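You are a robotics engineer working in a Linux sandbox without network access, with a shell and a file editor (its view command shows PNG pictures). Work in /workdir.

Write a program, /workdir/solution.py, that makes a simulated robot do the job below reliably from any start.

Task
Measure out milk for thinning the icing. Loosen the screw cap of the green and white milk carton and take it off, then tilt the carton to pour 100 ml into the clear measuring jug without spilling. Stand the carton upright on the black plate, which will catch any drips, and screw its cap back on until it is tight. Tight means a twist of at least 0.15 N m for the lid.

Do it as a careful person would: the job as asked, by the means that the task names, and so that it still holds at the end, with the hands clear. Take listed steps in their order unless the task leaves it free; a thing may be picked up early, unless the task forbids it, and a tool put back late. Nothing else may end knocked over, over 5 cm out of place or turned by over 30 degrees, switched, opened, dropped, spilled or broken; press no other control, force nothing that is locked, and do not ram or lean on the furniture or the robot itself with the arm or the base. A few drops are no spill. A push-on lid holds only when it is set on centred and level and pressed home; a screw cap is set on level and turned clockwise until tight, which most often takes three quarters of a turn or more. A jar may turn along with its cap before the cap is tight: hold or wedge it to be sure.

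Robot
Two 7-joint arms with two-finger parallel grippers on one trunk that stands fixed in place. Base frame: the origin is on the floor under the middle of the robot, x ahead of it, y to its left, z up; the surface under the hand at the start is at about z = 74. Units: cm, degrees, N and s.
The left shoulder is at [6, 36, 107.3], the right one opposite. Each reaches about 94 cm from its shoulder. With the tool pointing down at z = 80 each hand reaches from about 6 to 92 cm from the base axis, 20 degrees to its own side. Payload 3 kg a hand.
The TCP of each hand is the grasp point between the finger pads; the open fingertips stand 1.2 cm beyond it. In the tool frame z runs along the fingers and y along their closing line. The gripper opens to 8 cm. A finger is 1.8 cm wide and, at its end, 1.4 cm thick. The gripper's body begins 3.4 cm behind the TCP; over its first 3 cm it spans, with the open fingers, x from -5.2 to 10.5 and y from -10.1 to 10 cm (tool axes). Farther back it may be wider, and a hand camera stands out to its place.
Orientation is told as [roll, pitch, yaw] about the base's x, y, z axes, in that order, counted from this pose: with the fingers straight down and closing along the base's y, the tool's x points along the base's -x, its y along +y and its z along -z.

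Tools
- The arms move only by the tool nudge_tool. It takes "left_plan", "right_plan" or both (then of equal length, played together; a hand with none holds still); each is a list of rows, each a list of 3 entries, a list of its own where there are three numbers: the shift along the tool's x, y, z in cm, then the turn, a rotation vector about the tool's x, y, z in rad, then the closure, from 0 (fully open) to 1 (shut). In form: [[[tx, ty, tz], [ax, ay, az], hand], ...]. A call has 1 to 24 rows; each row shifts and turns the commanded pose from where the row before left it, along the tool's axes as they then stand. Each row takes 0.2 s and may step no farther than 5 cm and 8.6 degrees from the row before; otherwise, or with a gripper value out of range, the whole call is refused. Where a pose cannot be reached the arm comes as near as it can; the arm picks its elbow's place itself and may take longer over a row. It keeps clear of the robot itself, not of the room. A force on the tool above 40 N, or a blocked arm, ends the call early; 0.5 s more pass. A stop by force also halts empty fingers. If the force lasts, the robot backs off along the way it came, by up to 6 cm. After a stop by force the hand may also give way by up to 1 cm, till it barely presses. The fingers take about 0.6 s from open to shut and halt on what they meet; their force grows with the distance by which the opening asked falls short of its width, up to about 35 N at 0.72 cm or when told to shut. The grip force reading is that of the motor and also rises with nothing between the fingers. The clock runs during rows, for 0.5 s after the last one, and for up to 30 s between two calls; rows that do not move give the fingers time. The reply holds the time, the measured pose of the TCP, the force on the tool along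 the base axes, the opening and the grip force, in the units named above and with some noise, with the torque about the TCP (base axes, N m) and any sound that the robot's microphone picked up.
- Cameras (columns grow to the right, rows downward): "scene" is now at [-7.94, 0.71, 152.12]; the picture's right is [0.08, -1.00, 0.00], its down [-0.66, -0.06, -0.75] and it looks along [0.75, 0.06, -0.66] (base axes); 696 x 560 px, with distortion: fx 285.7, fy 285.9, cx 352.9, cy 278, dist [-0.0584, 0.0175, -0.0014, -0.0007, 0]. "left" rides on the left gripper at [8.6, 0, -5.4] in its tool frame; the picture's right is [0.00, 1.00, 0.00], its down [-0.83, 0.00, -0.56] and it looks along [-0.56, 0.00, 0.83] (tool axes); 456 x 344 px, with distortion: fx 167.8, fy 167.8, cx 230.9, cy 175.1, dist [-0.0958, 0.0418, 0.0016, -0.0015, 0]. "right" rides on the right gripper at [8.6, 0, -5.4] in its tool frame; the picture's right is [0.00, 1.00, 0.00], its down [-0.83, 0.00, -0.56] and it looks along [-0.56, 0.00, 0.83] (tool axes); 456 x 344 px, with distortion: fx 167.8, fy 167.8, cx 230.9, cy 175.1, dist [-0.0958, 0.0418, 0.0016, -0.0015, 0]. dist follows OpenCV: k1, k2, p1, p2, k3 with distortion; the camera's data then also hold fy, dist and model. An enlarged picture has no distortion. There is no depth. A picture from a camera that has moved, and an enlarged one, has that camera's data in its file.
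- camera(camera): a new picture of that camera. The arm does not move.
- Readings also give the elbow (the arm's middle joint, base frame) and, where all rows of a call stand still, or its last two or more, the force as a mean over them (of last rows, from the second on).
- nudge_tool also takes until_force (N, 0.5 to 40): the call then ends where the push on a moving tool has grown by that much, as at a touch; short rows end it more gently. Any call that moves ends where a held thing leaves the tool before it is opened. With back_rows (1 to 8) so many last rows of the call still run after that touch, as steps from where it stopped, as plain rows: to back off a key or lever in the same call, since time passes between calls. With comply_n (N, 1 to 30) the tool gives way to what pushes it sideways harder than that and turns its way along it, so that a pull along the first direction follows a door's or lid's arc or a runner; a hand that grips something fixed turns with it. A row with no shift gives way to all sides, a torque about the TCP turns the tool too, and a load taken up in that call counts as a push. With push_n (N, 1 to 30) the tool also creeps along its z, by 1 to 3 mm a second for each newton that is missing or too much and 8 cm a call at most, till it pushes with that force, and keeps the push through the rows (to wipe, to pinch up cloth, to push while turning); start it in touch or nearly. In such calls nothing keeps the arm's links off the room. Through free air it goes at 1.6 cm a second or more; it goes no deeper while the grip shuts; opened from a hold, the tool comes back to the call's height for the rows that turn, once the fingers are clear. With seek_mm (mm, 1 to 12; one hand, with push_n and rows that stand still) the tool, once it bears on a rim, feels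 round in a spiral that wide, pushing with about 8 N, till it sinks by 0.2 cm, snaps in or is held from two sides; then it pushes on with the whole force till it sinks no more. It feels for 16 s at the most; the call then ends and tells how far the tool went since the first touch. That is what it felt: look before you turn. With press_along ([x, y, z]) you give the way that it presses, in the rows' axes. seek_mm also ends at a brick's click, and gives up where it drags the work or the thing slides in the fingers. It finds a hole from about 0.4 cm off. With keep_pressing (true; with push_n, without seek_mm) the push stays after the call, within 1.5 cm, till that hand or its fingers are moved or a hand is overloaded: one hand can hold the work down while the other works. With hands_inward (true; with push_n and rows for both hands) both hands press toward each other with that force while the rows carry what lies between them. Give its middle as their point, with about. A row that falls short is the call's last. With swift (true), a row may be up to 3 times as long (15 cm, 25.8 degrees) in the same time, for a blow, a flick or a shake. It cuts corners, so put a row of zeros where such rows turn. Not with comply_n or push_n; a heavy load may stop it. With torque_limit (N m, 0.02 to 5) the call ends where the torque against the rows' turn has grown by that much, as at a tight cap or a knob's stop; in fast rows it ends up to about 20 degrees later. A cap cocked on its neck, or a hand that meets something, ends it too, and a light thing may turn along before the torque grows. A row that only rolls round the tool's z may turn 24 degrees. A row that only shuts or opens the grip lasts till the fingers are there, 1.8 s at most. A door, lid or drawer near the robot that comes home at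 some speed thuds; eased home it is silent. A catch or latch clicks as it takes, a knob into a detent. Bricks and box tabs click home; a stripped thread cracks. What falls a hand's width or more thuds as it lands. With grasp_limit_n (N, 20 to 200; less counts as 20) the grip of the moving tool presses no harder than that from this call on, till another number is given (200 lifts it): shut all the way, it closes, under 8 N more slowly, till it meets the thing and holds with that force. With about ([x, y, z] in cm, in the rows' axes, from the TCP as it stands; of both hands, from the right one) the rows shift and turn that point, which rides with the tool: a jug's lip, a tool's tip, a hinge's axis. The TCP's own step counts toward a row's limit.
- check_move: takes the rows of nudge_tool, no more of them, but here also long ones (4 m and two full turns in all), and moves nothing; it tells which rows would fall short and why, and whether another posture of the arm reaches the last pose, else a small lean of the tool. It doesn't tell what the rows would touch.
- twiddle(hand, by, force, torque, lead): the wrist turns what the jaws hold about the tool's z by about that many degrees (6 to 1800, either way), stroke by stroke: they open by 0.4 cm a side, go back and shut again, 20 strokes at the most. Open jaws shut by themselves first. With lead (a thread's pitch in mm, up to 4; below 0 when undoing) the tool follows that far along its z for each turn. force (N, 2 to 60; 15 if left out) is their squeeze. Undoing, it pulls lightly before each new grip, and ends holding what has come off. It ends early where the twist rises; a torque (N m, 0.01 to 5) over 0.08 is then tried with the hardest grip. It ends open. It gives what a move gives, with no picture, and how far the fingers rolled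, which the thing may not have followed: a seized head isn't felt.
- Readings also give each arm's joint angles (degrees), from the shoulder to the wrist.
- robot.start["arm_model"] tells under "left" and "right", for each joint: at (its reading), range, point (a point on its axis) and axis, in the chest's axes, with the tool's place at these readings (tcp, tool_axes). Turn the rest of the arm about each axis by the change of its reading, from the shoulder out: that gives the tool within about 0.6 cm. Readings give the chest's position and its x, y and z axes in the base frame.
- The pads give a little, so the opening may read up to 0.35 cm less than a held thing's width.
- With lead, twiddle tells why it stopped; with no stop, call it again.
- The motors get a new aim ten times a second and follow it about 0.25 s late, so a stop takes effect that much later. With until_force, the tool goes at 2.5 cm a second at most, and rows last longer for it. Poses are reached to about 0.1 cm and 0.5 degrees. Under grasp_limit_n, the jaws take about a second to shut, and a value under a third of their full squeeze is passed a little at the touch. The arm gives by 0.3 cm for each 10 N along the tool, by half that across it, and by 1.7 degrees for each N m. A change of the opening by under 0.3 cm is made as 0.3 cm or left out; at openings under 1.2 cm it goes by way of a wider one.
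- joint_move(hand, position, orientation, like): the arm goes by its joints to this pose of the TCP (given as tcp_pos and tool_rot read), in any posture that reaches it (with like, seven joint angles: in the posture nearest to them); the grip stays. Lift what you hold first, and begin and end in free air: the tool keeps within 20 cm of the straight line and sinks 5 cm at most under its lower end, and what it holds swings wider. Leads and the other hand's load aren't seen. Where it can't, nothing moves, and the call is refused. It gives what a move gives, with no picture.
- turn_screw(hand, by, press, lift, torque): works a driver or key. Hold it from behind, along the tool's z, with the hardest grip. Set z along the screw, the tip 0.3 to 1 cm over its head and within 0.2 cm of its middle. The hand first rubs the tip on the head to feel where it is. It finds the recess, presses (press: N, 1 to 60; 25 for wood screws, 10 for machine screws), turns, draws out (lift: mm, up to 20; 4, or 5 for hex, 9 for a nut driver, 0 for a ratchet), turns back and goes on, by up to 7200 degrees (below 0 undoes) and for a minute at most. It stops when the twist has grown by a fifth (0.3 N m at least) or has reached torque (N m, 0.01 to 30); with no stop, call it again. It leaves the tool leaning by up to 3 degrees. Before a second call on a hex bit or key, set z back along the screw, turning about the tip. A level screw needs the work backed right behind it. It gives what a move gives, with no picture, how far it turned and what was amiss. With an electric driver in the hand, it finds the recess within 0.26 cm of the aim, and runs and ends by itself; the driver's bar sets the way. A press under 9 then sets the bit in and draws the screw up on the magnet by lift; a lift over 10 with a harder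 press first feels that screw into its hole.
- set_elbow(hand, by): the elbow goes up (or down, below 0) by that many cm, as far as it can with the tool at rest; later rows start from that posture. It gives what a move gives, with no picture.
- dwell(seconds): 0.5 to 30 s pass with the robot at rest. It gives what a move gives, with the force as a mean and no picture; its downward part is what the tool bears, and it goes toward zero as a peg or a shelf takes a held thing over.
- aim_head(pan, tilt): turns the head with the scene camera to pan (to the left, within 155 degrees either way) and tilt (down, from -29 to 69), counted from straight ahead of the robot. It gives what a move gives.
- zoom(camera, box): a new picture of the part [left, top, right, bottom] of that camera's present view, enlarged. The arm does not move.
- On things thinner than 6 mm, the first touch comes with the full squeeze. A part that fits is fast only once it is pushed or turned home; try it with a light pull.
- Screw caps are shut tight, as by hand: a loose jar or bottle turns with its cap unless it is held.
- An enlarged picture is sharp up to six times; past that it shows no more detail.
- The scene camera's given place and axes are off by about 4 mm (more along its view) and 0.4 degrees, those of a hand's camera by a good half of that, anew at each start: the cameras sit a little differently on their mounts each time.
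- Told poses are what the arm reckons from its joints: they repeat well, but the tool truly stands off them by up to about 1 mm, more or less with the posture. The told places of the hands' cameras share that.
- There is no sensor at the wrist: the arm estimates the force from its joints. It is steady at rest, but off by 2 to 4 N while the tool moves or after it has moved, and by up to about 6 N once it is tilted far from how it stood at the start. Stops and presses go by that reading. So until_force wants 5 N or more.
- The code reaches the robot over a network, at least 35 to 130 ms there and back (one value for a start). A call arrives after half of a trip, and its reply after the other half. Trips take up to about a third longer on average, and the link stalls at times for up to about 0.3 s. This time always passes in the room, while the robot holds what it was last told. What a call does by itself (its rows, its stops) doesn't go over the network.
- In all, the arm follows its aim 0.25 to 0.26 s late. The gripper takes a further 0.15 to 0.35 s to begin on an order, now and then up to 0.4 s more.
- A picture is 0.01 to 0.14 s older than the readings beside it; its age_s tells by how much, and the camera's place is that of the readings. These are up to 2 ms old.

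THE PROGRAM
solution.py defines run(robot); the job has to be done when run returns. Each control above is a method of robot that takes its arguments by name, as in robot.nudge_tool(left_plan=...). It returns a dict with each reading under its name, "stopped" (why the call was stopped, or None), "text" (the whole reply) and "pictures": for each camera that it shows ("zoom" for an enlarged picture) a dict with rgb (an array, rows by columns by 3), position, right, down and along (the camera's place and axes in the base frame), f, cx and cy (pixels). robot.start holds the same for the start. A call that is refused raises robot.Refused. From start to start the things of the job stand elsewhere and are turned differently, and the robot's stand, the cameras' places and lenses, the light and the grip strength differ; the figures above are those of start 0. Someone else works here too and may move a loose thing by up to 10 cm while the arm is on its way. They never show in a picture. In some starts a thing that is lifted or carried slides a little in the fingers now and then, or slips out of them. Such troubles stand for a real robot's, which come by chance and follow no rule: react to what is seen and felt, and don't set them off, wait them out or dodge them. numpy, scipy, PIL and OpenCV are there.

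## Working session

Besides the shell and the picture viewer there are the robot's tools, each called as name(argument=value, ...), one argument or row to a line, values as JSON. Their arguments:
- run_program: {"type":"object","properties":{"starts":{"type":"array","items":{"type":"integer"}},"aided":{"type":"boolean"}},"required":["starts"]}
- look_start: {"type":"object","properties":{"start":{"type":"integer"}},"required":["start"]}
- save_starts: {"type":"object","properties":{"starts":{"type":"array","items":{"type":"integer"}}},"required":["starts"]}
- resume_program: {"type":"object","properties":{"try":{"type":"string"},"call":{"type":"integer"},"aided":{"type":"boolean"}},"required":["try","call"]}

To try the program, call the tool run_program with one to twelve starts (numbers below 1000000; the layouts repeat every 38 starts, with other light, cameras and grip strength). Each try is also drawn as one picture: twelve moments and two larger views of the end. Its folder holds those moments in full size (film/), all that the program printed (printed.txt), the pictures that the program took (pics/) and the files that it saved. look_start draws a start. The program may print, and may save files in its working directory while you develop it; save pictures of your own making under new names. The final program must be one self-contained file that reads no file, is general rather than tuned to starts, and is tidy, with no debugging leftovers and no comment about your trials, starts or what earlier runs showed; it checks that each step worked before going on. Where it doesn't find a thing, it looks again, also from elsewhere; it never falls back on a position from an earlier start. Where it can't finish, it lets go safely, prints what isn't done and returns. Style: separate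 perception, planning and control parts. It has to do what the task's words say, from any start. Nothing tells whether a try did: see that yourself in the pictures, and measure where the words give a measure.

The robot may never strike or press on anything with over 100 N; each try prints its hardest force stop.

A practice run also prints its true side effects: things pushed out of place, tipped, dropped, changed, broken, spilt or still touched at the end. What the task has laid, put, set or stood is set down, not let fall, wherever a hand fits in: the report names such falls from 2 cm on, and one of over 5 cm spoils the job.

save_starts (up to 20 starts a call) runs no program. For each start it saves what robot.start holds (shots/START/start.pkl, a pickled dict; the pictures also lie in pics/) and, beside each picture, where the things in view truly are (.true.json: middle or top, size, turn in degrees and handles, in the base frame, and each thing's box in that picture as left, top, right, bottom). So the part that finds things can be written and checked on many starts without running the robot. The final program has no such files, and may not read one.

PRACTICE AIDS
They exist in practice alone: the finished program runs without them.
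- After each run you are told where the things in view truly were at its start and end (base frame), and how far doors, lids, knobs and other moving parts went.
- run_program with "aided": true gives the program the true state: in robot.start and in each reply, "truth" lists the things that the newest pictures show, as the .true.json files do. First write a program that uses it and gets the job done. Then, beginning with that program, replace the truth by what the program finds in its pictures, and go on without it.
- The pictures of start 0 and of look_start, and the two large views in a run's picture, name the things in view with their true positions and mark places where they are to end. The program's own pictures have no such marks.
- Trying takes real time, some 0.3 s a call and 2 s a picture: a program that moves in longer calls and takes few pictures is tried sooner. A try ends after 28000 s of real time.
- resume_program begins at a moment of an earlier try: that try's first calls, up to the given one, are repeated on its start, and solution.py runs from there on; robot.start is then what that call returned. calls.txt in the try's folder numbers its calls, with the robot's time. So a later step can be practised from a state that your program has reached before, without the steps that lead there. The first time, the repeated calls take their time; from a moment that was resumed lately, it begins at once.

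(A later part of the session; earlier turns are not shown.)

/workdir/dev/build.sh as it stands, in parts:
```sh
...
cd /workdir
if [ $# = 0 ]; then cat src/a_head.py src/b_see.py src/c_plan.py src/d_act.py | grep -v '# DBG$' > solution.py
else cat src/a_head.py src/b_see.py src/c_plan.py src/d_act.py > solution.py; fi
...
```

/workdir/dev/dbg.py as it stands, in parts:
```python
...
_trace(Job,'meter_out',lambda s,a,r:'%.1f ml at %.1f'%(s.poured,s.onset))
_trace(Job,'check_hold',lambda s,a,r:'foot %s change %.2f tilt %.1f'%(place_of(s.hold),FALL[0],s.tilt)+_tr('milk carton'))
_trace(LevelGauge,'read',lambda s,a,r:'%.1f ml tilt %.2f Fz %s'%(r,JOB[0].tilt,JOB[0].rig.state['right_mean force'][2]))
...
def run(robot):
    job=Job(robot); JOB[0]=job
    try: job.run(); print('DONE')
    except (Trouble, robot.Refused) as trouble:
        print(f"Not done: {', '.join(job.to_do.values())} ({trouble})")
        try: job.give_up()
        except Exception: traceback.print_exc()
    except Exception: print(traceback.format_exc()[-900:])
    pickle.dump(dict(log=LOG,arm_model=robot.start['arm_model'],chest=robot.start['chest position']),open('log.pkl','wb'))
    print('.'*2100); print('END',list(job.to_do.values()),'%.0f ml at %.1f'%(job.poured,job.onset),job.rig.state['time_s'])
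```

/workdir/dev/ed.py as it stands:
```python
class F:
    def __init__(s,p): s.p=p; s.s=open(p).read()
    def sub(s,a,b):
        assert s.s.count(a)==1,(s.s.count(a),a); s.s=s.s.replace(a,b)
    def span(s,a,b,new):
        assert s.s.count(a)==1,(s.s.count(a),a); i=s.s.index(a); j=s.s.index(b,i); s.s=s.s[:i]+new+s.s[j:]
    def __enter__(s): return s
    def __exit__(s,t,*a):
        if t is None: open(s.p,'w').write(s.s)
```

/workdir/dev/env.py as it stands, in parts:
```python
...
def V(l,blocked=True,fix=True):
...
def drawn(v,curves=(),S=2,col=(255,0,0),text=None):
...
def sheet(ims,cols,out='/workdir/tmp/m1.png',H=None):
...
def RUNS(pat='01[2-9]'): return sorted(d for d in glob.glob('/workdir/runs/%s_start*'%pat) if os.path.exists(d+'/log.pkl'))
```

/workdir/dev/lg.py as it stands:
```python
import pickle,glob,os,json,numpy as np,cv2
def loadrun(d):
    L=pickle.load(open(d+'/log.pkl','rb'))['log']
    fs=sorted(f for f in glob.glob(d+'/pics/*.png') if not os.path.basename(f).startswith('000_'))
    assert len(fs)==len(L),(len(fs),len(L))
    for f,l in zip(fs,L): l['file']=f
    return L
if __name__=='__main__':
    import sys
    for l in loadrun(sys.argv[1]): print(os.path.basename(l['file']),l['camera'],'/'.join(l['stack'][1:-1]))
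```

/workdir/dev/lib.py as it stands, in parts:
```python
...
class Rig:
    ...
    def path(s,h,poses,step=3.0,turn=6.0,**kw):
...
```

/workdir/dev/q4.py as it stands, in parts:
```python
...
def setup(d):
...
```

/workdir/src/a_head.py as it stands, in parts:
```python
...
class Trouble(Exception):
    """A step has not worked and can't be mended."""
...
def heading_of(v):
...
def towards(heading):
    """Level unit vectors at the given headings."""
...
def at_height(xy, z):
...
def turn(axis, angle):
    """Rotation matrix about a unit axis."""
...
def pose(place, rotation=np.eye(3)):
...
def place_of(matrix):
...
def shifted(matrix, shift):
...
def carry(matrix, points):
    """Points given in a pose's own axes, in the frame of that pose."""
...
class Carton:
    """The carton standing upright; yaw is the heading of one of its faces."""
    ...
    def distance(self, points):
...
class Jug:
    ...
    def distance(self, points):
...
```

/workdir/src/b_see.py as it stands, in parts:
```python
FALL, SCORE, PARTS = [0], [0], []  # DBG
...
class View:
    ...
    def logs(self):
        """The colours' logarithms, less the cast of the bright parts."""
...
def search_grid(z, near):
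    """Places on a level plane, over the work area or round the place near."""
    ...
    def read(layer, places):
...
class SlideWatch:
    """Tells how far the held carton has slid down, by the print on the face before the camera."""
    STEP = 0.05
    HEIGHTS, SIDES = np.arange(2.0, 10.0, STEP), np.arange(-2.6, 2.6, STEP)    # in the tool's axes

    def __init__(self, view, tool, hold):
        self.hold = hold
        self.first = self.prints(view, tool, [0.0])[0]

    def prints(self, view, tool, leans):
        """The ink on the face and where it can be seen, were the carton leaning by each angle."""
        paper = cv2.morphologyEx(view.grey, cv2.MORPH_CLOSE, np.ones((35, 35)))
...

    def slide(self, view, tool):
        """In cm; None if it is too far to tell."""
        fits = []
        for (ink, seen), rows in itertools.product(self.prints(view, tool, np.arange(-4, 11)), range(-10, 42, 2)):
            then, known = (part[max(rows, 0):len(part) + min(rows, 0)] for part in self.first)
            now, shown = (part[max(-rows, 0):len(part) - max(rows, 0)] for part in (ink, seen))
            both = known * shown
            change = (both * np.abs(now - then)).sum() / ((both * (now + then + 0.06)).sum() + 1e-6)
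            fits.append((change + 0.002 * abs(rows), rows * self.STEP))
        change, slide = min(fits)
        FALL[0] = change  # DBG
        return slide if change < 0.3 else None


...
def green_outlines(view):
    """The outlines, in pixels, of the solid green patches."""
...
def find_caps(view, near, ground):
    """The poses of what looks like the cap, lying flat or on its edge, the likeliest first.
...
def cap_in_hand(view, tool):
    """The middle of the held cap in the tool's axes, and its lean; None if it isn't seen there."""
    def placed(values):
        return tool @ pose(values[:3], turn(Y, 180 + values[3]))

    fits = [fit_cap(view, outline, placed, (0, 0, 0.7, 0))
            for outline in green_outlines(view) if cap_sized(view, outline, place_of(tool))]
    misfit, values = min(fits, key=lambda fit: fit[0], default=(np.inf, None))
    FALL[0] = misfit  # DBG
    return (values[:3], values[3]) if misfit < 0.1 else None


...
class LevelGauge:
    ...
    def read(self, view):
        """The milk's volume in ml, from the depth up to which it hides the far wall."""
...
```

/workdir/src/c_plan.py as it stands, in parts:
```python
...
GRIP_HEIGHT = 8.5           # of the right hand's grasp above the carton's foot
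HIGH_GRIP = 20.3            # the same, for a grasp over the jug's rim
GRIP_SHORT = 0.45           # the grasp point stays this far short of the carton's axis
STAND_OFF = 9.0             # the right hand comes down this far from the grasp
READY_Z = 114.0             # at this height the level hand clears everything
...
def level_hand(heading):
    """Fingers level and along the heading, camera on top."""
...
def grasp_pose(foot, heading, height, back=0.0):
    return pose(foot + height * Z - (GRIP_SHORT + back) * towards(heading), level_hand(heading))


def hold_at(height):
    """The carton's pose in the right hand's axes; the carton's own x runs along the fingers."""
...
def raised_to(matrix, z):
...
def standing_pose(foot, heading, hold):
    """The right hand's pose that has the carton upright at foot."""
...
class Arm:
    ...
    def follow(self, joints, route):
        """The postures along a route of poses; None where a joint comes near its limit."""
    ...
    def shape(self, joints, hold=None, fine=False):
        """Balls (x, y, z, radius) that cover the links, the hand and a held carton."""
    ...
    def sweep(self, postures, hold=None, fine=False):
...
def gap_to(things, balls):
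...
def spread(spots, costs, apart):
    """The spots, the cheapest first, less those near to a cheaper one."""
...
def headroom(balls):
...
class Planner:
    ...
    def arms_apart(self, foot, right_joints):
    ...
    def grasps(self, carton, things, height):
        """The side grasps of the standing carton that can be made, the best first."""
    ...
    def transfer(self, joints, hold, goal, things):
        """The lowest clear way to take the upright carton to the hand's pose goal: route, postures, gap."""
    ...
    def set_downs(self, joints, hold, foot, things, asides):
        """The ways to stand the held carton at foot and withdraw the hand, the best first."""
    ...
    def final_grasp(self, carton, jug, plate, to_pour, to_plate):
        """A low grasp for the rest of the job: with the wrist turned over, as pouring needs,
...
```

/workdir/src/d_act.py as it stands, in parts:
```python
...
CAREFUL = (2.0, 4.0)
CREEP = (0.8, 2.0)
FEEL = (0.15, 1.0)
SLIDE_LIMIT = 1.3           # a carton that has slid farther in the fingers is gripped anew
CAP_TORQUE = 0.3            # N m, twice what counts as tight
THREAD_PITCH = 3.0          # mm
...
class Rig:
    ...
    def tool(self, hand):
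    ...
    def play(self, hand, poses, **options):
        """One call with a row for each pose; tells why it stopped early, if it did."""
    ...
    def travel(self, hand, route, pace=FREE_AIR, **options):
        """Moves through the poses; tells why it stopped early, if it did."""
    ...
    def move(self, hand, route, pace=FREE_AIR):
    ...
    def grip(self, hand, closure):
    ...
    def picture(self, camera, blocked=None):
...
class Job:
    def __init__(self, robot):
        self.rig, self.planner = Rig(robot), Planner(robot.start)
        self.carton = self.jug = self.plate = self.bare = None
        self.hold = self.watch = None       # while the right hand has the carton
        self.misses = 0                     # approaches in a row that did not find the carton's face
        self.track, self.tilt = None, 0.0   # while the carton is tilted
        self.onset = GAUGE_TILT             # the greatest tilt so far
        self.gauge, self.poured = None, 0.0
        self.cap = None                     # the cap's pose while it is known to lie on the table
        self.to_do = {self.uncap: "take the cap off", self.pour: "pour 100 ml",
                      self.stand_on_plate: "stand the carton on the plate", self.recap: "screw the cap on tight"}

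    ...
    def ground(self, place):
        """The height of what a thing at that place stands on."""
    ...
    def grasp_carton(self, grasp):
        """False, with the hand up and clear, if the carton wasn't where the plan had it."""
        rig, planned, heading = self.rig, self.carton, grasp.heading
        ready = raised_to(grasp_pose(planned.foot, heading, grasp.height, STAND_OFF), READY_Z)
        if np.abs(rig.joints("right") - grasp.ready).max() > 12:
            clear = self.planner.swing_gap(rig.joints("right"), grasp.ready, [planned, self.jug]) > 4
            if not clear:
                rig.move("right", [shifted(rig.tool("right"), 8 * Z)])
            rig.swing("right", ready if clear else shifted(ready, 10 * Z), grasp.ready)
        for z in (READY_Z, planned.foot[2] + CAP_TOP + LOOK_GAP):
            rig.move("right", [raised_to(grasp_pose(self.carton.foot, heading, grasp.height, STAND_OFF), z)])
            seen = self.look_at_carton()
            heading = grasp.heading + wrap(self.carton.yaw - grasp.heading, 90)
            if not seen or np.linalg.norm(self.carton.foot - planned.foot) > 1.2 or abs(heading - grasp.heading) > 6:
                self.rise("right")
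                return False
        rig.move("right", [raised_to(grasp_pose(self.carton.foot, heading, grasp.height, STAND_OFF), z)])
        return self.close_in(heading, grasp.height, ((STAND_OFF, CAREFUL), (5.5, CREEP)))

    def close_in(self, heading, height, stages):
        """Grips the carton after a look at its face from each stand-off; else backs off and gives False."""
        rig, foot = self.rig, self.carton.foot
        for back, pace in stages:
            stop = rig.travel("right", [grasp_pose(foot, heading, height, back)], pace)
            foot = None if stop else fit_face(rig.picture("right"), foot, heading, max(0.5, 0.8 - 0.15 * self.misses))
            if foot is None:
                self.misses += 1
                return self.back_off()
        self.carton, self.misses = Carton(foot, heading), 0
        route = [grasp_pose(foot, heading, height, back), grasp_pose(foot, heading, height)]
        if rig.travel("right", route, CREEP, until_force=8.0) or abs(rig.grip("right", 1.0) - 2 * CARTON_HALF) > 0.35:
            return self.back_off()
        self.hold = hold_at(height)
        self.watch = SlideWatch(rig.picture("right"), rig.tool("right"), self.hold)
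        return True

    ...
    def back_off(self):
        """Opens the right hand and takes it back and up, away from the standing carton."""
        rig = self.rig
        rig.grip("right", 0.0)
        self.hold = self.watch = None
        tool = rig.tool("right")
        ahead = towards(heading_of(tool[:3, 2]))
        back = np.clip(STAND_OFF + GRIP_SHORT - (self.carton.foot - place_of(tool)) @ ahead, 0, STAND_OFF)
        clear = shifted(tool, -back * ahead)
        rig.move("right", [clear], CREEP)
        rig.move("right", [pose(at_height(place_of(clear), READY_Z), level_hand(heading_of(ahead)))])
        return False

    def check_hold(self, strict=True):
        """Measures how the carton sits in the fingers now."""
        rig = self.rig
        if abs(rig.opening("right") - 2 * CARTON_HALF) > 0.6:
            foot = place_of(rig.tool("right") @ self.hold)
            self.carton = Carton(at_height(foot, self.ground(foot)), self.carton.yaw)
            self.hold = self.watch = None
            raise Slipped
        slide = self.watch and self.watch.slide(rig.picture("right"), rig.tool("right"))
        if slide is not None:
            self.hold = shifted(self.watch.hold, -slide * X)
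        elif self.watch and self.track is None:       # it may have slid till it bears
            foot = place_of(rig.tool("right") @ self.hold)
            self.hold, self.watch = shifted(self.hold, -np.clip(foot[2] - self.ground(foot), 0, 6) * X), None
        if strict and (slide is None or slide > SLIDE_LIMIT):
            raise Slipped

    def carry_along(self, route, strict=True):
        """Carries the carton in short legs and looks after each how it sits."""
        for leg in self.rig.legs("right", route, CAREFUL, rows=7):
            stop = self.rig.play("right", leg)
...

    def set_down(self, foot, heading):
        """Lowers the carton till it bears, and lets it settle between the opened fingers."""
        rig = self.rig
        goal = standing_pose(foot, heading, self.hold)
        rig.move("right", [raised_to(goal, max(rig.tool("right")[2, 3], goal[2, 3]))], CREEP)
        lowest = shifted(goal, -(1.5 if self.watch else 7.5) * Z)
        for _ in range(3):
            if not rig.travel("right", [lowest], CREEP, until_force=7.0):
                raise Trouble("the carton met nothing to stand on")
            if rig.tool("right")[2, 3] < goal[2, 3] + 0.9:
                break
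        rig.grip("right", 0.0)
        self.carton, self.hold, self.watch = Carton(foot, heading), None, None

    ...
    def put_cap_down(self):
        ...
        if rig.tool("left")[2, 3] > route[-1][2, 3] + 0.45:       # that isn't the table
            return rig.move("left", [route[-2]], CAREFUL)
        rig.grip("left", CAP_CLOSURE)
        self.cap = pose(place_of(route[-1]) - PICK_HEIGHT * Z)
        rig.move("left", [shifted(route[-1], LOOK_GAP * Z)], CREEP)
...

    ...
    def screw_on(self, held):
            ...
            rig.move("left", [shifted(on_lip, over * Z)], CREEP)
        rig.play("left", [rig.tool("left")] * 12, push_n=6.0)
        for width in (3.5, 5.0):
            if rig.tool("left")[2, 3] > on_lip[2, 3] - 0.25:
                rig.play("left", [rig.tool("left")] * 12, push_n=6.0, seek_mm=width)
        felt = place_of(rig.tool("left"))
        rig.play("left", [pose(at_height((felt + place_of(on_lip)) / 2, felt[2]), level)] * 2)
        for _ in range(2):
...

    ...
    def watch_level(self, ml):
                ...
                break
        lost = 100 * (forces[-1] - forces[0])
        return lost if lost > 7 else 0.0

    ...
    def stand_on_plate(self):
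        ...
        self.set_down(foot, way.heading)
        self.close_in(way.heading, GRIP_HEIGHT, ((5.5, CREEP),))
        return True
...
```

View /workdir/tmp/m1.png

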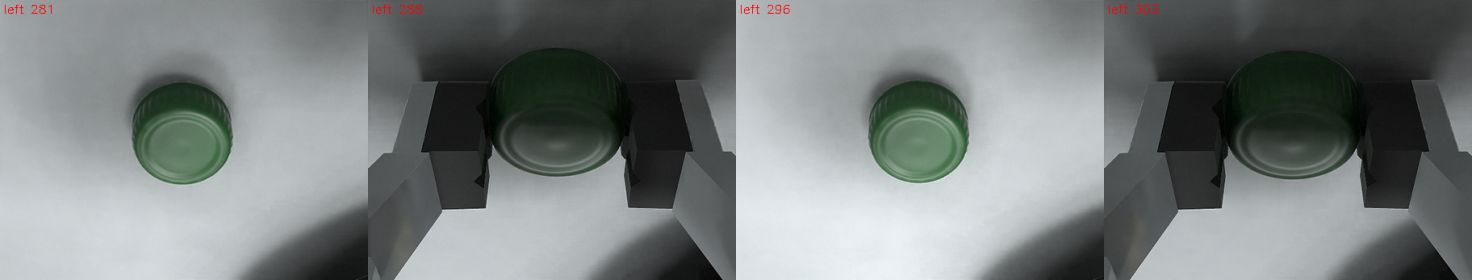

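```bash
cd /workdir; sed -n '/^# -* the cap/,/^def find_caps/p' src/b_see.py; cd dev; cat > q14.py <<'EOF'
from env import *
ims=[]
for d in RUNS('01[68]'):
    for l in [l for l in loadrun(d) if 'held_cap' in l['stack']][:2]:
        v=V(l); g=v.logs[...,1]-v.logs[...,::2].max(2)
        r=cap_in_hand(v,l['tools']['left'])
        a=drawn(v,[],1,text='%s %s'%(d[-7:],None if r is None else r[0]))
        b=np.clip((g+0.05)/0.3*255,0,255).astype(np.uint8)
        ims.append(np.hstack([a,np.dstack([b]*3)]))
print(len(ims)); sheet(ims,5,H=130)
EOF
python3 q14.py
```

```text
# --------------------------------------------------------------------- the cap
def green_outlines(view):
    """The outlines, in pixels, of the solid green patches."""
    mask = (view.logs[..., 1] - view.logs[..., ::2].max(2) > 0.17).astype(np.uint8)
    outlines = cv2.findContours(mask, cv2.RETR_EXTERNAL, cv2.CHAIN_APPROX_NONE)[0]
    return [outline[:, 0].astype(float) for outline in outlines
            if cv2.contourArea(outline) > max(30, 0.8 * cv2.contourArea(cv2.convexHull(outline)))]


def cap_sized(view, outline, place):
    """Whether an outline is about where and as large as the cap would show at that place."""
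    scale = view.focal[0] / ((place - view.eye) @ view.axes[:, 2])
    off = np.linalg.norm(outline.mean(0) - view.project(place))
    return 0 <= off < 2 * scale and 1.8 * scale < np.ptp(outline, axis=0).max() < 4.5 * scale


def fit_cap(view, outline, placed, start):
    """Fits the cap's silhouette; placed(values) is its pose, with z toward its closed end.
    Returns the misfit in cm and the values."""
    directions = towards(np.arange(0.0, 360.0, 15.0))[:, :2].T
    extent = (outline @ directions).max(0) + 0.3
    rims = np.vstack([ring(height * Z, radius, CIRCLE) for radius, height in CAP_PROFILE])

    def misfits(values):
        cap = placed(values)
        return ((view.project(carry(cap, rims)) @ directions).max(0) - extent) * np.linalg.norm(place_of(cap) - view.eye)

    fit = least_squares(lambda values: misfits(values) / view.focal[0], start, loss="soft_l1", f_scale=0.05, x_scale="jac")
    return float(np.sqrt(np.mean(fit.fun ** 2))), fit.x


def find_caps(view, near, ground):
32
```

View /workdir/tmp/m1.png

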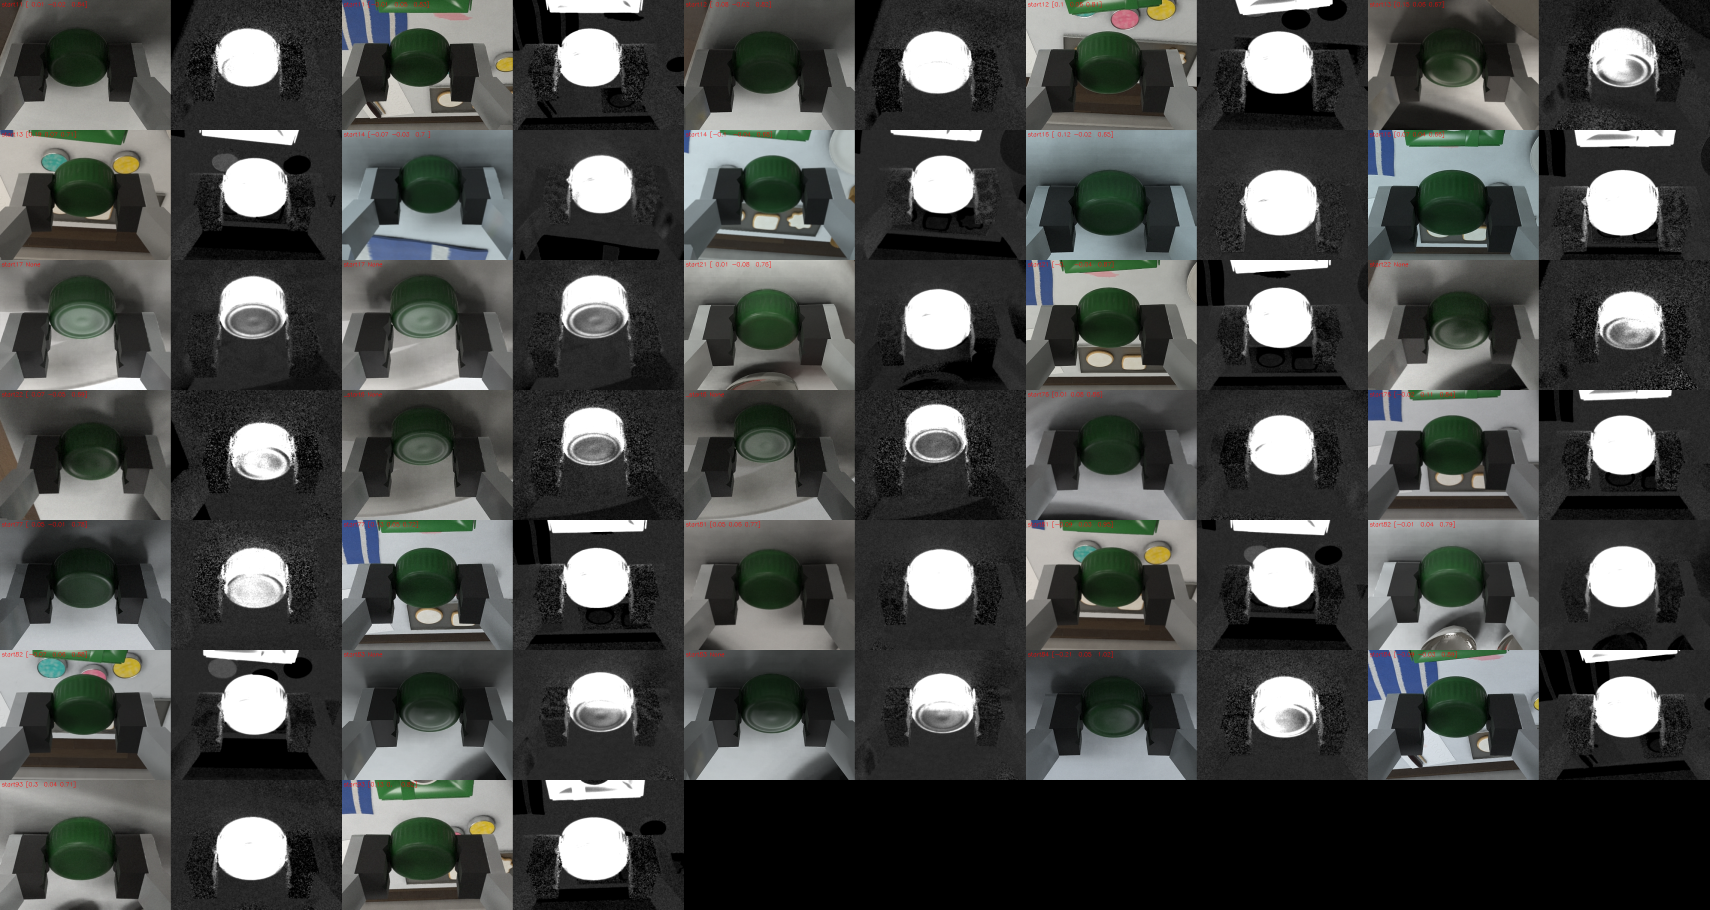

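```bash
cd /workdir; cat > /tmp/p.py <<'EOF'
import sys; sys.path.insert(0,'dev')
from ed import F
with F('src/b_see.py') as f:
    f.span('def green_outlines(view):','def cap_sized','''def green_outlines(view):
    """The outlines, in pixels, of the green patches; glare may have bleached their middles."""
    outlines = []
    for least in (0.17, 0.11):
        mask = (cv2.GaussianBlur(view.logs[..., 1] - view.logs[..., ::2].max(2), (0, 0), 0.5) > least).astype(np.uint8)
        outlines += cv2.findContours(mask, cv2.RETR_EXTERNAL, cv2.CHAIN_APPROX_NONE)[0]
    return [outline[:, 0].astype(float) for outline in outlines
            if cv2.contourArea(outline) > max(30, 0.5 * cv2.contourArea(cv2.convexHull(outline)))]


''')
    f.span('    def slide(self, view, tool):','# --------------------------------------------------------------------- the cap','''    def slip(self, view, tool):
        """The slide in cm and the lean away from the hand in degrees; None if they are too great to tell."""
        fits = []
        for lean, (ink, seen) in zip(self.LEANS, self.prints(view, tool, self.LEANS)):
            for rows in range(-10, 46, 2):
                then, known = (part[max(rows, 0):len(part) + min(rows, 0)] for part in self.first)
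                now, shown = (part[max(-rows, 0):len(part) - max(rows, 0)] for part in (ink, seen))
                both = known * shown
                change = (both * np.abs(now - then)).sum() / ((both * (now + then + 0.06)).sum() + 1e-6)
                fits.append((change + 0.002 * (abs(rows) + abs(lean)), rows * self.STEP, float(lean)))
        change, slide, lean = min(fits)
        FALL[0] = change  # DBG
        return (slide, lean) if change < 0.3 else None


''')
    f.sub('''    """Tells how far the held carton has slid down, by the print on the face before the camera."""
    STEP = 0.05
''','''    """Tells how far the held carton has slid down and leans, by the print on the face before the camera."""
    STEP, LEANS = 0.05, np.r_[-3:8, 8:24:2]
''')
EOF
python3 /tmp/p.py; cd dev; cat > q15.py <<'EOF'
from env import *
bad=0;n=0
for d in RUNS('01[468]'):
    for l in loadrun(d):
        if 'held_cap' in l['stack']:
            v=V(l); r=cap_in_hand(v,l['tools']['left']); t=l['truth']['lid']
            tr=carry(np.linalg.inv(l['tools']['left']),np.array(t['centre'])); n+=1
            if r is None or np.abs(r[0]-tr).max()>0.22 or abs(r[1]-2)>3: print(d[-8:],l['t'],r,tr,t['tilt'],np.round(FALL,3))
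        if 'look_at_cap' in l['stack']:
            v=V(l); r=find_caps(v,place_of(l['cap']),lambda p:74.); t=l['truth']['lid']; n+=1
            if not r or np.abs(place_of(r[0])-t['centre']).max()>0.25 or r[0][2,2]<0.9: print('look',d[-8:],l['t'],[place_of(x) for x in r],t['centre'],FALL)
print(n)
for d in RUNS('01[68]'):
    w=None; out=[]
    for l in loadrun(d):
        if l['camera']=='right' and l['hold'] is not None:
            T=l['tools']['right']; c=l['truth']['milk carton']; r=carry(np.linalg.inv(T),np.array(c['centre']))
            if 'close_in' in l['stack']: w=SlideWatch(V(l),T,l['hold']); r0=r
            elif 'check_hold' in l['stack'] and w and l['tilt']==0:
                s=w.slip(V(l),T); tr=(r0[0]-r[0],c['tilt'])
                if s is None or max(abs(s[0]),tr[0])>0.25 or max(abs(s[1]),tr[1])>1: out.append('%s/(%.1f,%d) c%.2f'%(s and '(%.1f,%d)'%s,*tr,FALL[0]))
    if out: print(d[-8:],' '.join(out))
EOF
time python3 q15.py
```

```text
_start14 413.9 (array([ 0.41, -0.04,  0.19]), np.float64(-42.75466671127518)) [ 0.6  -0.01  0.14] 45 [0.03 0.02]
_start14 457.1 (array([ 0.23, -0.03,  0.52]), np.float64(5.373112952865567)) [0.06 0.06 0.74] 0 [0.03 0.02]
look _start17 100.5 [array([78.35, 32.05, 74.55]), array([78.36, 32.05, 74.55])] [78.7, 32.5, 75.2] [0.046, 0.056]
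look _start17 309.1 [array([78.35, 32.11, 74.55]), array([78.36, 32.12, 74.55])] [78.7, 32.5, 75.2] [0.047, 0.061]
_start17 315.3 (array([ 0.36, -0.06,  1.58]), np.float64(79.73397761547383)) [0.64 0.06 1.28] 1 [0.04 0.06]
look _start17 324.1 [array([79.99, 30.49, 74.55]), array([80.  , 30.5 , 74.55])] [80.3, 30.9, 75.2] [0.04, 0.054]
look _start17 330.1 [array([79.93, 30.46, 74.55]), array([79.94, 30.46, 74.55])] [80.3, 30.9, 75.2] [0.048, 0.062]
_start17 336.0 (array([ 0.47, -0.09,  1.38]), np.float64(2.162505359352211)) [0.7  0.04 1.24] 3 [0.02 0.06]
look _start17 344.9 [array([81.72, 28.83, 74.55]), array([81.73, 28.84, 74.55])] [82.0, 29.2, 75.2] [0.046, 0.058]
look _start17 350.8 [array([81.64, 28.87, 74.55]), array([81.64, 28.88, 74.55])] [82.0, 29.2, 75.2] [0.04, 0.051]
_start22 312.9 (array([ 0.34, -0.  ,  0.56]), np.float64(6.200380234743857)) [-0.06  0.02  0.75] 0 [0.03 0.02]
_start22 327.5 (array([ 0.27, -0.02,  0.53]), np.float64(6.205935001155087)) [-0.11 -0.02  0.75] 0 [0.03 0.02]
look 6_start6 100.4 [array([78.92, 32.87, 75.35]), array([78.54, 32.19, 74.55])] [78.8, 32.5, 75.2] [0.069, 0.062]
look 6_start6 287.0 [array([78.47, 32.23, 74.55]), array([78.49, 32.24, 74.55])] [78.8, 32.5, 75.2] [0.069, 0.082]
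6_start6 292.8 (array([ 0.57, -0.04,  1.28]), np.float64(76.13261595791926)) [ 0.32 -0.02  1.37] 3 [0.05 0.08]
look 6_start6 301.3 [array([80.04, 30.64, 74.55]), array([80.04, 30.65, 74.55])] [80.2, 31.0, 75.2] [0.066, 0.081]
look 6_start6 307.1 [array([79.94, 30.7 , 74.55]), array([79.94, 30.71, 74.55])] [80.2, 31.0, 75.2] [0.068, 0.08]
6_start6 313.6 (array([ 0.46, -0.04,  1.53]), np.float64(80.97758827741384)) [ 0.37 -0.05  1.5 ] 3 [0.04 0.08]
look 6_start6 321.9 [array([81.85, 29.76, 75.35]), array([81.57, 29.03, 74.55])] [81.8, 29.4, 75.2] [0.066, 0.065]
look 6_start6 327.6 [array([81.46, 29.15, 74.55]), array([81.47, 29.15, 74.55])] [81.8, 29.4, 75.2] [0.064, 0.076]
_start83 302.9 (array([0.2 , 0.06, 0.53]), np.float64(5.61656341563944)) [0.03 0.05 0.69] 0 [0.04 0.03]
_start83 317.6 (array([0.03, 0.11, 0.76]), np.float64(5.940443219699321)) [-0.04  0.03  0.7 ] 0 [0.05 0.02]
_start83 332.0 (array([0.2 , 0.1 , 0.58]), np.float64(5.103078700888594)) [-0.05  0.11  0.69] 0 [0.04 0.02]
_start84 314.0 (array([-0.2 ,  0.05,  1.02]), np.float64(-2.0977318480598517)) [0.07 0.06 0.76] 0 [0.01 0.02]
104
_start12 (0.0,3)/(-0.1,0) c0.01
_start14 (0.5,3)/(-0.0,0) c0.04 (0.6,4)/(-0.1,0) c0.04 (0.6,4)/(-0.0,0) c0.04 (0.5,3)/(-0.1,0) c0.04 (0.6,3)/(-0.0,0) c0.04 (0.6,3)/(-0.0,0) c0.04
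_start16 (0.3,0)/(-0.0,1) c0.02 (0.3,0)/(0.0,0) c0.02 (0.4,1)/(-0.1,0) c0.03
_start22 None/(4.8,6) c0.80 (0.2,3)/(0.3,3) c0.05 (0.3,5)/(0.2,3) c0.05 (0.8,6)/(1.0,8) c0.07 (0.8,5)/(1.0,8) c0.06 (0.8,6)/(1.0,7) c0.06
6_start6 (0.6,2)/(0.6,3) c0.03 (0.5,0)/(0.6,3) c0.03 (0.5,0)/(0.6,4) c0.03
_start76 (0.0,2)/(0.0,0) c0.01
_start79 (0.2,2)/(0.2,2) c0.06 (0.1,1)/(0.3,2) c0.07
_start80 (0.2,3)/(0.2,4) c0.05 (0.5,10)/(0.5,8) c0.09 (0.4,10)/(0.5,9) c0.08 (1.0,16)/(1.4,14) c0.12
_start82 None/(4.5,4) c0.68 (0.0,0)/(0.2,2) c0.00
_start91 (0.2,2)/(0.2,2) c0.03
_start93 (0.3,2)/(0.2,2) c0.07 (0.3,2)/(0.2,2) c0.07 (0.3,2)/(0.3,2) c0.06 (0.3,2)/(0.3,2) c0.08 (0.3,2)/(0.2,2) c0.06 (0.4,4)/(0.3,3) c0.09 (0.2,3)/(0.3,4) c0.08
real	0m34.156s
user	0m33.482s
sys	0m0.582s
```

```bash
cd /workdir; cat > /tmp/p.py <<'EOF'
import sys; sys.path.insert(0,'dev')
from ed import F
with F('src/b_see.py') as f:
    f.sub("misfit, values = min(fits, key=lambda fit: fit[0], default=(np.inf, None))","misfit, values = min(fits, key=lambda fit: max(fit[0], 0.05), default=(np.inf, None))")
with F('src/c_plan.py') as f:
    f.sub("GRIP_SHORT = 0.45           # the grasp point stays this far short of the carton's axis\n","")
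    f.sub('''    return pose(foot + height * Z - (GRIP_SHORT + back) * towards(heading), level_hand(heading))''','''    """With the grasp point on the carton's axis the palm touches its face, which keeps it from swinging."""
    return pose(foot + height * Z - back * towards(heading), level_hand(heading))''')
    f.sub("STAND_OFF = 9.0 ","STAND_OFF = 9.5 ")
with F('src/d_act.py') as f:
    f.sub("SLIDE_LIMIT = 1.3           # a carton that has slid farther in the fingers is gripped anew\n",
          "SLIP_LIMITS = (1.3, 6.5)    # a carton that has slid or leans farther in the fingers is gripped anew\nMAX_PITCH = 10.0            # of the right hand, to make up for a lean\n")
    f.sub("        self.misses = 0  ","        self.lean = 0.0                     # of the held carton, away from the hand\n        self.misses = 0  ")
    f.sub("((STAND_OFF, CAREFUL), (5.5, CREEP))","((STAND_OFF, CAREFUL), (NEAR_LOOK, CREEP))")
    f.sub("((5.5, CREEP),)","((NEAR_LOOK, CREEP),)")
    f.sub("CAP_TORQUE = 0.3 ","NEAR_LOOK = 6.0             # the right hand's last look at the carton is from this far\nCAP_TORQUE = 0.3 ")
    f.span("        self.carton, self.misses = Carton(foot, heading), 0\n","        self.watch = SlideWatch(",'''        foot = foot + (0.2 if height == GRIP_HEIGHT else -0.4) * towards(heading)      # the palm meets it only low down
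        self.carton, self.misses = Carton(foot, heading), 0
        route = [grasp_pose(foot, heading, height, back), grasp_pose(foot, heading, height, 1.0)]
        if rig.travel("right", route, CREEP, until_force=8.0):
            return self.back_off()
        rig.travel("right", [grasp_pose(foot, heading, height)], (0.25, 1.0), until_force=10.0)
        if abs(rig.grip("right", 1.0) - 2 * CARTON_HALF) > 0.35:
            return self.back_off()
        self.hold, self.lean = hold_at(height), 0.0
''')
    f.sub("STAND_OFF + GRIP_SHORT - ","STAND_OFF - ")
    f.span("        slide = self.watch and self.watch.slide(","    def carry_along",'''        slip = self.watch and self.watch.slip(rig.picture("right"), rig.tool("right"))
        if slip is not None:
            self.hold, self.lean = shifted(self.watch.hold, -slip[0] * X), slip[1]
        elif self.watch and self.track is None:       # it may have slid till it bears
            foot = place_of(rig.tool("right") @ self.hold)
            self.hold, self.watch = shifted(self.hold, -np.clip(foot[2] - self.ground(foot), 0, 6) * X), None
        if strict and (slip is None or np.any(np.abs(slip) > SLIP_LIMITS)):
            raise Slipped

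''')
    f.span('    def set_down(self, foot, heading):','        rig.grip("right", 0.0)\n        self.carton, self.hold','''    def set_down(self, foot, heading):
        """Lowers the carton upright till it bears, and lets it settle between the opened fingers."""
        rig = self.rig
        for _ in range(3):
            self.check_hold(strict=False)
            pitch = np.clip(self.lean, 0, MAX_PITCH) * (self.lean > 3)
            goal = standing_pose(foot, heading, self.hold) @ pose(np.zeros(3), turn(Y, pitch))
            rig.move("right", [raised_to(goal, max(rig.tool("right")[2, 3], goal[2, 3]))], CREEP)
            if not rig.travel("right", [shifted(goal, -(1.5 if self.watch else 7.5) * Z)], CREEP, until_force=7.0):
                raise Trouble("the carton met nothing to stand on")
            if rig.tool("right")[2, 3] < goal[2, 3] + 0.9:
                break
''')
    f.sub('''            return rig.move("left", [route[-2]], CAREFUL)
''','''            return rig.move("left", [route[-2]], CAREFUL)
        rig.play("left", [shifted(rig.tool("left"), 0.15 * Z)])
''')
    f.sub('''        rig.play("left", [rig.tool("left")] * 12, push_n=6.0)
        for width in (3.5, 5.0):
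            if rig.tool("left")[2, 3] > on_lip[2, 3] - 0.25:
                rig.play("left", [rig.tool("left")] * 12, push_n=6.0, seek_mm=width)
''','''        for width in (3.5, 5.0):
            rig.play("left", [rig.tool("left")] * 12, push_n=6.0, seek_mm=width)
            if rig.tool("left")[2, 3] < on_lip[2, 3] - 0.2:
                break
''')
    f.sub('''        lost = 100 * (forces[-1] - forces[0])
''','''        lost = 100 * sum(step for step in np.diff(forces) if abs(step) < 0.3)       # a greater step is a slip
''')
with F('dev/dbg.py') as f:
    f.sub("'foot %s change %.2f tilt %.1f'%(place_of(s.hold),FALL[0],s.tilt)","'foot %s lean %d change %.2f tilt %.1f'%(place_of(s.hold),s.lean,FALL[0],s.tilt)")
    f.sub("print('.'*2100)","print(' '*2100+'.')")
EOF
python3 /tmp/p.py; grep -n GRIP_SHORT src/* dev/q*.py; cat dev/q4.py dev/q3.py
```

```text
exec(open('dev/env.py').read())
def setup(d):
    D=pickle.load(open(d+'/log.pkl','rb')); P=Planner({'arm_model':D['arm_model'],'chest position':D['chest']})
    L=loadrun(d); S=[l for l in L if 'survey' in l['stack']]
    views=[V(l) for l in S[1:4]]
    for l in S:
        if all(n in l['truth'] for n in ('milk carton','measuring jug','side plate')): break
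    c,j,p=TC(l),TJ(l),TP(l)
    for v in views: v.blocked=np.vstack([v.blocked,c.balls(),j.balls()])
    bare=bare_table(views,c,p)
    return P,c,j,p,lambda s: np.min([bare(s),j.distance(s+8*Z),p.distance(s+Z)],axis=0)
if __name__=='__main__':
    P,c,j,p,room=setup('runs/015_start45')
    g,f=P.choose_grasp(c,j,p,True,True); print(g, P.arms_apart(c.foot,g.holding), P.over_cap(c.foot))
    lj=P.over_cap(c.foot); lj=P.left.follow(lj,[shifted(P.left.forward(lj)[0],6*Z)])[-1]
    for s in ((75,30),(78,20),(76,8),(52,12)):
        s=np.r_[s,74.55]; goal=pose(s+0.7*Z,down_hand(0)); st=P.left.forward(lj)[0]
        ps=P.left.follow(lj,[raised_to(goal,st[2,3]),goal])
        print(s,room(s[None]),ps and np.array([gap_between(P.left.shape(q),P.right.shape(g.holding)) for q in ps]))
    P,c,j,p,room=setup('runs/015_start48')
    g,f=P.choose_grasp(c,j,p,True,True); hold=hold_at(g.height); w=P.onto_free_spot(g.holding,hold,j,p,room)
    c=Carton(at_height(place_of(w.route[-1]@hold),74),w.heading); print(c,j)
    hold=hold_at(8.5)
    for g in P.working_grasps(c,j,p):
        ps=P.pours(g.holding,hold,j); print(g.heading,g.holding,len(ps),[(x.track.side,int(x.track.heading)) for x in ps])
        pour=P.pour_with_gauge(g.holding,hold,j,p)[0]; print(pour and pour.merit, pour and P.onto_plate(pour.waiting,hold,p,j) is not None)
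    for off in (0,1.2,1.8,2.4,3):
        foot=p.foot+off*towards(heading_of(P.right.shoulder-p.foot))+0.6*Z
        print(off,[(int(w.heading),round(P.arms_apart(foot,w.postures[-1]),1)) for w in P.set_downs(g.holding,hold,foot,[j],np.r_[-100:-30:8, -28:-4:4])])
exec(open('dev/env.py').read())
import sys
from multiprocessing import Pool
def one(d):
    D=pickle.load(open(d+'/log.pkl','rb')); P=Planner({'arm_model':D['arm_model'],'chest position':D['chest']})
    L=loadrun(d); S=[l for l in L if 'survey' in l['stack']]
    views=[V(l) for l in S[1:4]]; l=S[1]
    for k in S:
        if all(n in k['truth'] for n in ('milk carton','measuring jug','side plate')): l=k;break
    c,j,p=TC(l),TJ(l),TP(l)
    for v in views: v.blocked=np.vstack([v.blocked,c.balls(),j.balls()])
    bare=bare_table(views,c,p); c0=c
    room=lambda s: np.min([bare(s),j.distance(s+8*Z),p.distance(s+Z)],axis=0)
    out=d[-11:]+' c%s p%s '%(c.foot[:2],p.foot[:2]); t=time.time()
    for n in range(3):
        final=P.final_grasp(c,j,p,True,True); g=final or P.any_grasp(c,j,p)
        if g is None: return out+'NO GRASP',None
        if final: break
        hold=hold_at(g.height); w=P.onto_free_spot(g.holding,hold,j,p,room,(True,True))
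        if w is None: return out+'NO FREE SPOT',None
        c=Carton(at_height(place_of(w.route[-1]@hold),74),w.heading); out+='shift(h%d)%s '%(g.height,c.foot[:2])
    else: return out+'NEVER FINAL',None
    hold=hold_at(8.5); out+='t%.0f '%(time.time()-t); t=time.time()
    lj=P.over_cap(c.foot); lj=P.left.follow(lj,[shifted(P.left.forward(lj)[0],6*Z)])[-1]
    way=P.onto_plate(g.holding,hold,p,j); r=P.to_cap_spot(lj,g.holding,c,j,room,lambda spot: not way or P.reaches_after(way,hold,spot,j))
    if r is None: return out+'NO CAP SPOT',None
    spot=place_of(r[-1])-PICK_HEIGHT*Z; out+='cap%s room %.1f t%.0f '%(spot[:2],room(spot[None])[0],time.time()-t)
    pour=P.pour_with_gauge(g.holding,hold,j,p)[0]
    later=P.onto_plate(pour.waiting,hold,p,j); stood=Carton(place_of(later.route[-1]@hold),later.heading)
    ok=P.down_to(P.parked_joints,spot,[stood,j],P.right.shape(later.postures[-1]))
    out+='early %s '%(P.down_to(P.parked_joints,spot,[c,j],P.right.shape(pour.waiting,hold)) is not None)
    out+='later h%d %s'%(later.heading,'ok' if ok else 'BLOCKED')
    grid=search_grid(74,None).reshape(-1,3)
    im=drawn(views[0],[grid[room(grid)>3.5][::2]],S=1,col=(255,160,0))
    for q,col in ((spot,(0,0,255)),(c.foot,(255,0,0))): cv2.circle(im,tuple(int(x) for x in views[0].project(q)),6,col,2)
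    cv2.putText(im,d[-7:],(4,140),0,.8,(0,0,255),2)
    return out,im[120:440]
if __name__=='__main__':
    R=RUNS(sys.argv[1]); ims=[]
    with Pool(2) as pl:
        for o,im in pl.imap(one,R): print(o,flush=True); ims+=[] if im is None else [im]
    sheet(ims[:15],3,H=230)
```

```bash
cd /workdir; cat > dev/q16.py <<'EOF'
__name__='x'
exec(open('dev/q4.py').read())
P,c,j,p,room=setup('runs/018_start86')
print(c,j,p)
L=loadrun('runs/018_start86'); l=L[-1]; print(l['jug'],l['carton'],l['joints']['right'])
j=Jug(*l['jug']); hold=hold_at(8.5); joints=l['joints']['right']
print('final',P.final_grasp(c,j,p,True,True))
for g in P.grasps(c,[j,p],8.5): print(round(g.heading),g.holding,round(g.merit,1),round(P.arms_apart(c.foot,g.holding),1))
now=c.foot
spots = np.array([(x, y, TABLE) for x in np.arange(44, 72, 1.5) for y in np.arange(-24, 22, 1.5)])
s1 = spots[(room(spots) > 5.2)]; s2=s1[(j.distance(s1 + 8 * Z) > 10)]
s3 = s2[np.linalg.norm((s2 - P.left.shoulder)[:, :2], axis=1) < LEFT_REACH]
print(len(s1),len(s2),len(s3)); print(s3[:,:2].T)
costs = np.linalg.norm(s3 - now, axis=1) - 2 * np.minimum(j.distance(s3 + 8 * Z), 14)
for spot in spread(s3, costs, 3.5)[:16]:
    ws=P.set_downs(joints, hold, spot, [j, p], np.r_[-70:-10:10, 20:110:10])
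    print(spot,[(int(w.heading),P.final_grasp(Carton(spot, w.heading), j, p, True,True) is not None) for w in ws])
v=V([k for k in L if 'survey' in k['stack']][1]); grid=search_grid(74,None).reshape(-1,3)
cv2.imwrite('tmp/m1.png',drawn(v,[grid[room(grid)>5.2][::2]],S=1,col=(255,160,0)))
EOF
time python3 dev/q16.py
```

```text
Carton(foot=array([ 71.2, -15.4,  74. ]), yaw=122.0) Jug(foot=array([ 55.52, -21.86,  74.  ]), handle=-84.0) Plate(foot=array([62.8, 18.1, 74. ]))
(array([ 55.6 , -22.17,  74.  ]), -82.0) (array([ 71.37, -15.46,  74.  ]), np.float64(-58.096130636775285)) [ 57.7  66.  -30.   83.4 -63.7  75.4 -40.1]
final None
-58 [ 57.62  65.99 -30.24  83.79 -63.88  75.08 -39.97] 3.3 -inf
-58 [ 48.41  62.46 -17.59  83.13 -74.28  82.29 -37.73] 3.3 -inf
-58 [ 55.98  65.19 -27.96  83.65 -65.88  76.4  -39.45] 3.0 -inf
-58 [ 28.11  61.31   9.84  82.75 -94.43  97.46 -36.52] 2.9 -inf
98 76 62
[[54.5 54.5 54.5 54.5 54.5 54.5 54.5 56.  56.  56.  56.  56.  56.  56.  57.5 57.5 57.5 57.5 57.5 57.5 57.5 59.  59.  59.  59.  59.  59.  60.5 60.5 60.5 60.5 60.5 60.5 62.  62.  62.  62.  62.  62.  62.  63.5 63.5 63.5
  63.5 63.5 63.5 63.5 65.  65.  65.  65.  65.  65.  66.5 66.5 66.5 66.5 66.5 68.  68.  68.  68. ]
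 [-6.  -4.5 -3.  -1.5  0.   1.5  3.  -6.  -4.5 -3.  -1.5  0.   1.5  3.  -6.  -4.5 -3.  -1.5  0.   1.5  3.  -6.  -4.5 -3.  -1.5  0.   1.5 -6.  -4.5 -3.  -1.5  0.   1.5 -7.5 -6.  -4.5 -3.  -1.5  0.   1.5 -7.5 -6.  -4.5
  -3.  -1.5  0.   1.5 -6.  -4.5 -3.  -1.5  0.   1.5 -3.  -1.5  0.   1.5  3.  -1.5  0.   1.5  3. ]]
[65.  -4.5 74. ] []
[68.  -1.5 74. ] []
[60.5 -3.  74. ] []
[63.5  0.  74. ] []
[68.  3. 74.] []
[62.  -7.5 74. ] []
[56.  -1.5 74. ] []
[59.   1.5 74. ] []
[57.5 -6.  74. ] []
[54.5  3.  74. ] []
real	0m10.155s
user	0m10.339s
sys	0m0.208s
```

View /workdir/tmp/m1.png

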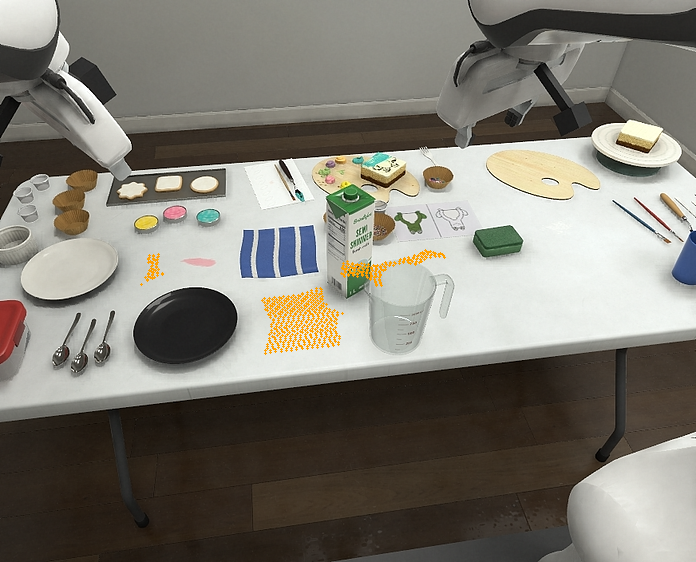

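```bash
cd /workdir; cat > dev/q17.py <<'EOF'
__name__='x'
exec(open('dev/q4.py').read())
P,c,j,p,room=setup('runs/018_start86')
L=loadrun('runs/018_start86'); l=L[-1]
j=Jug(*l['jug']); hold=hold_at(8.5); joints=l['joints']['right']
print('now gap',gap_to([j],P.right.shape(joints,hold,True)))
for foot in ((65,-4.5),(63.5,0),(68,3),(56,-1.5)):
  foot=at_height(foot,74); bearing=heading_of(foot-P.right.shoulder)
  for heading in bearing+np.r_[-100:-10:10]:
    goal=standing_pose(foot,heading,hold)
    way=P.transfer(joints,hold,goal,[j,p])
    if not way: print(foot[:2],int(heading),'no transfer'); continue
    back=shifted(goal,-STAND_OFF*towards(heading))
    lv=P.right.follow(way[1][-1],[back,raised_to(back,READY_Z)])
    if not lv: print(foot[:2],int(heading),'no leaving',way[1][-1]); continue
    b=P.right.sweep(lv,fine=True); print(foot[:2],int(heading),round(way[2],1),round(gap_to([j],b),1),round(gap_to([p],b),1),round(headroom(b),1),way[1][-1])
EOF
time python3 dev/q17.py; grep -E "set_down|close_in" runs/013_start10/printed.txt | cut -c1-200
```

```text
now gap 1.2157333442036604
[65.  -4.5] -71 no transfer
[65.  -4.5] -61 no transfer
[65.  -4.5] -51 no transfer
[65.  -4.5] -41 no transfer
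[65.  -4.5] -31 no transfer
[65.  -4.5] -21 no transfer
[65.  -4.5] -11 no transfer
[65.  -4.5] -1 no transfer
[65.  -4.5] 8 no transfer
[63.5  0. ] -67 no transfer
[63.5  0. ] -57 no transfer
[63.5  0. ] -47 no transfer
[63.5  0. ] -37 no transfer
[63.5  0. ] -27 no transfer
[63.5  0. ] -17 no transfer
[63.5  0. ] -7 no transfer
[63.5  0. ] 2 no transfer
[63.5  0. ] 12 no transfer
[68.  3.] -67 no transfer
[68.  3.] -57 no transfer
[68.  3.] -47 no transfer
[68.  3.] -37 no transfer
[68.  3.] -27 no transfer
[68.  3.] -17 no transfer
[68.  3.] -7 no transfer
[68.  3.] 2 no transfer
[68.  3.] 12 no transfer
[56.  -1.5] -65 no transfer
[56.  -1.5] -55 no transfer
[56.  -1.5] -45 no transfer
[56.  -1.5] -35 no transfer
[56.  -1.5] -25 no transfer
[56.  -1.5] -15 no transfer
[56.  -1.5] -5 no transfer
[56.  -1.5] 4 no transfer
[56.  -1.5] 14 no transfer
  37.8 set_down Carton(foot=array([61.98, -4.07, 74.  ]), yaw=np.float64(-10.242997742901576)) TRUE milk [62.0, -4.0] y170 t0 z[74.0, 97.3]
 279.9 set_down Carton(foot=array([62.86, 18.12, 74.6 ]), yaw=np.float64(-0.38433551317766756)) TRUE milk [62.8, 18.2] y179 t0 z[74.6, 97.9]
real	0m5.677s
user	0m5.910s
sys	0m0.078s
```

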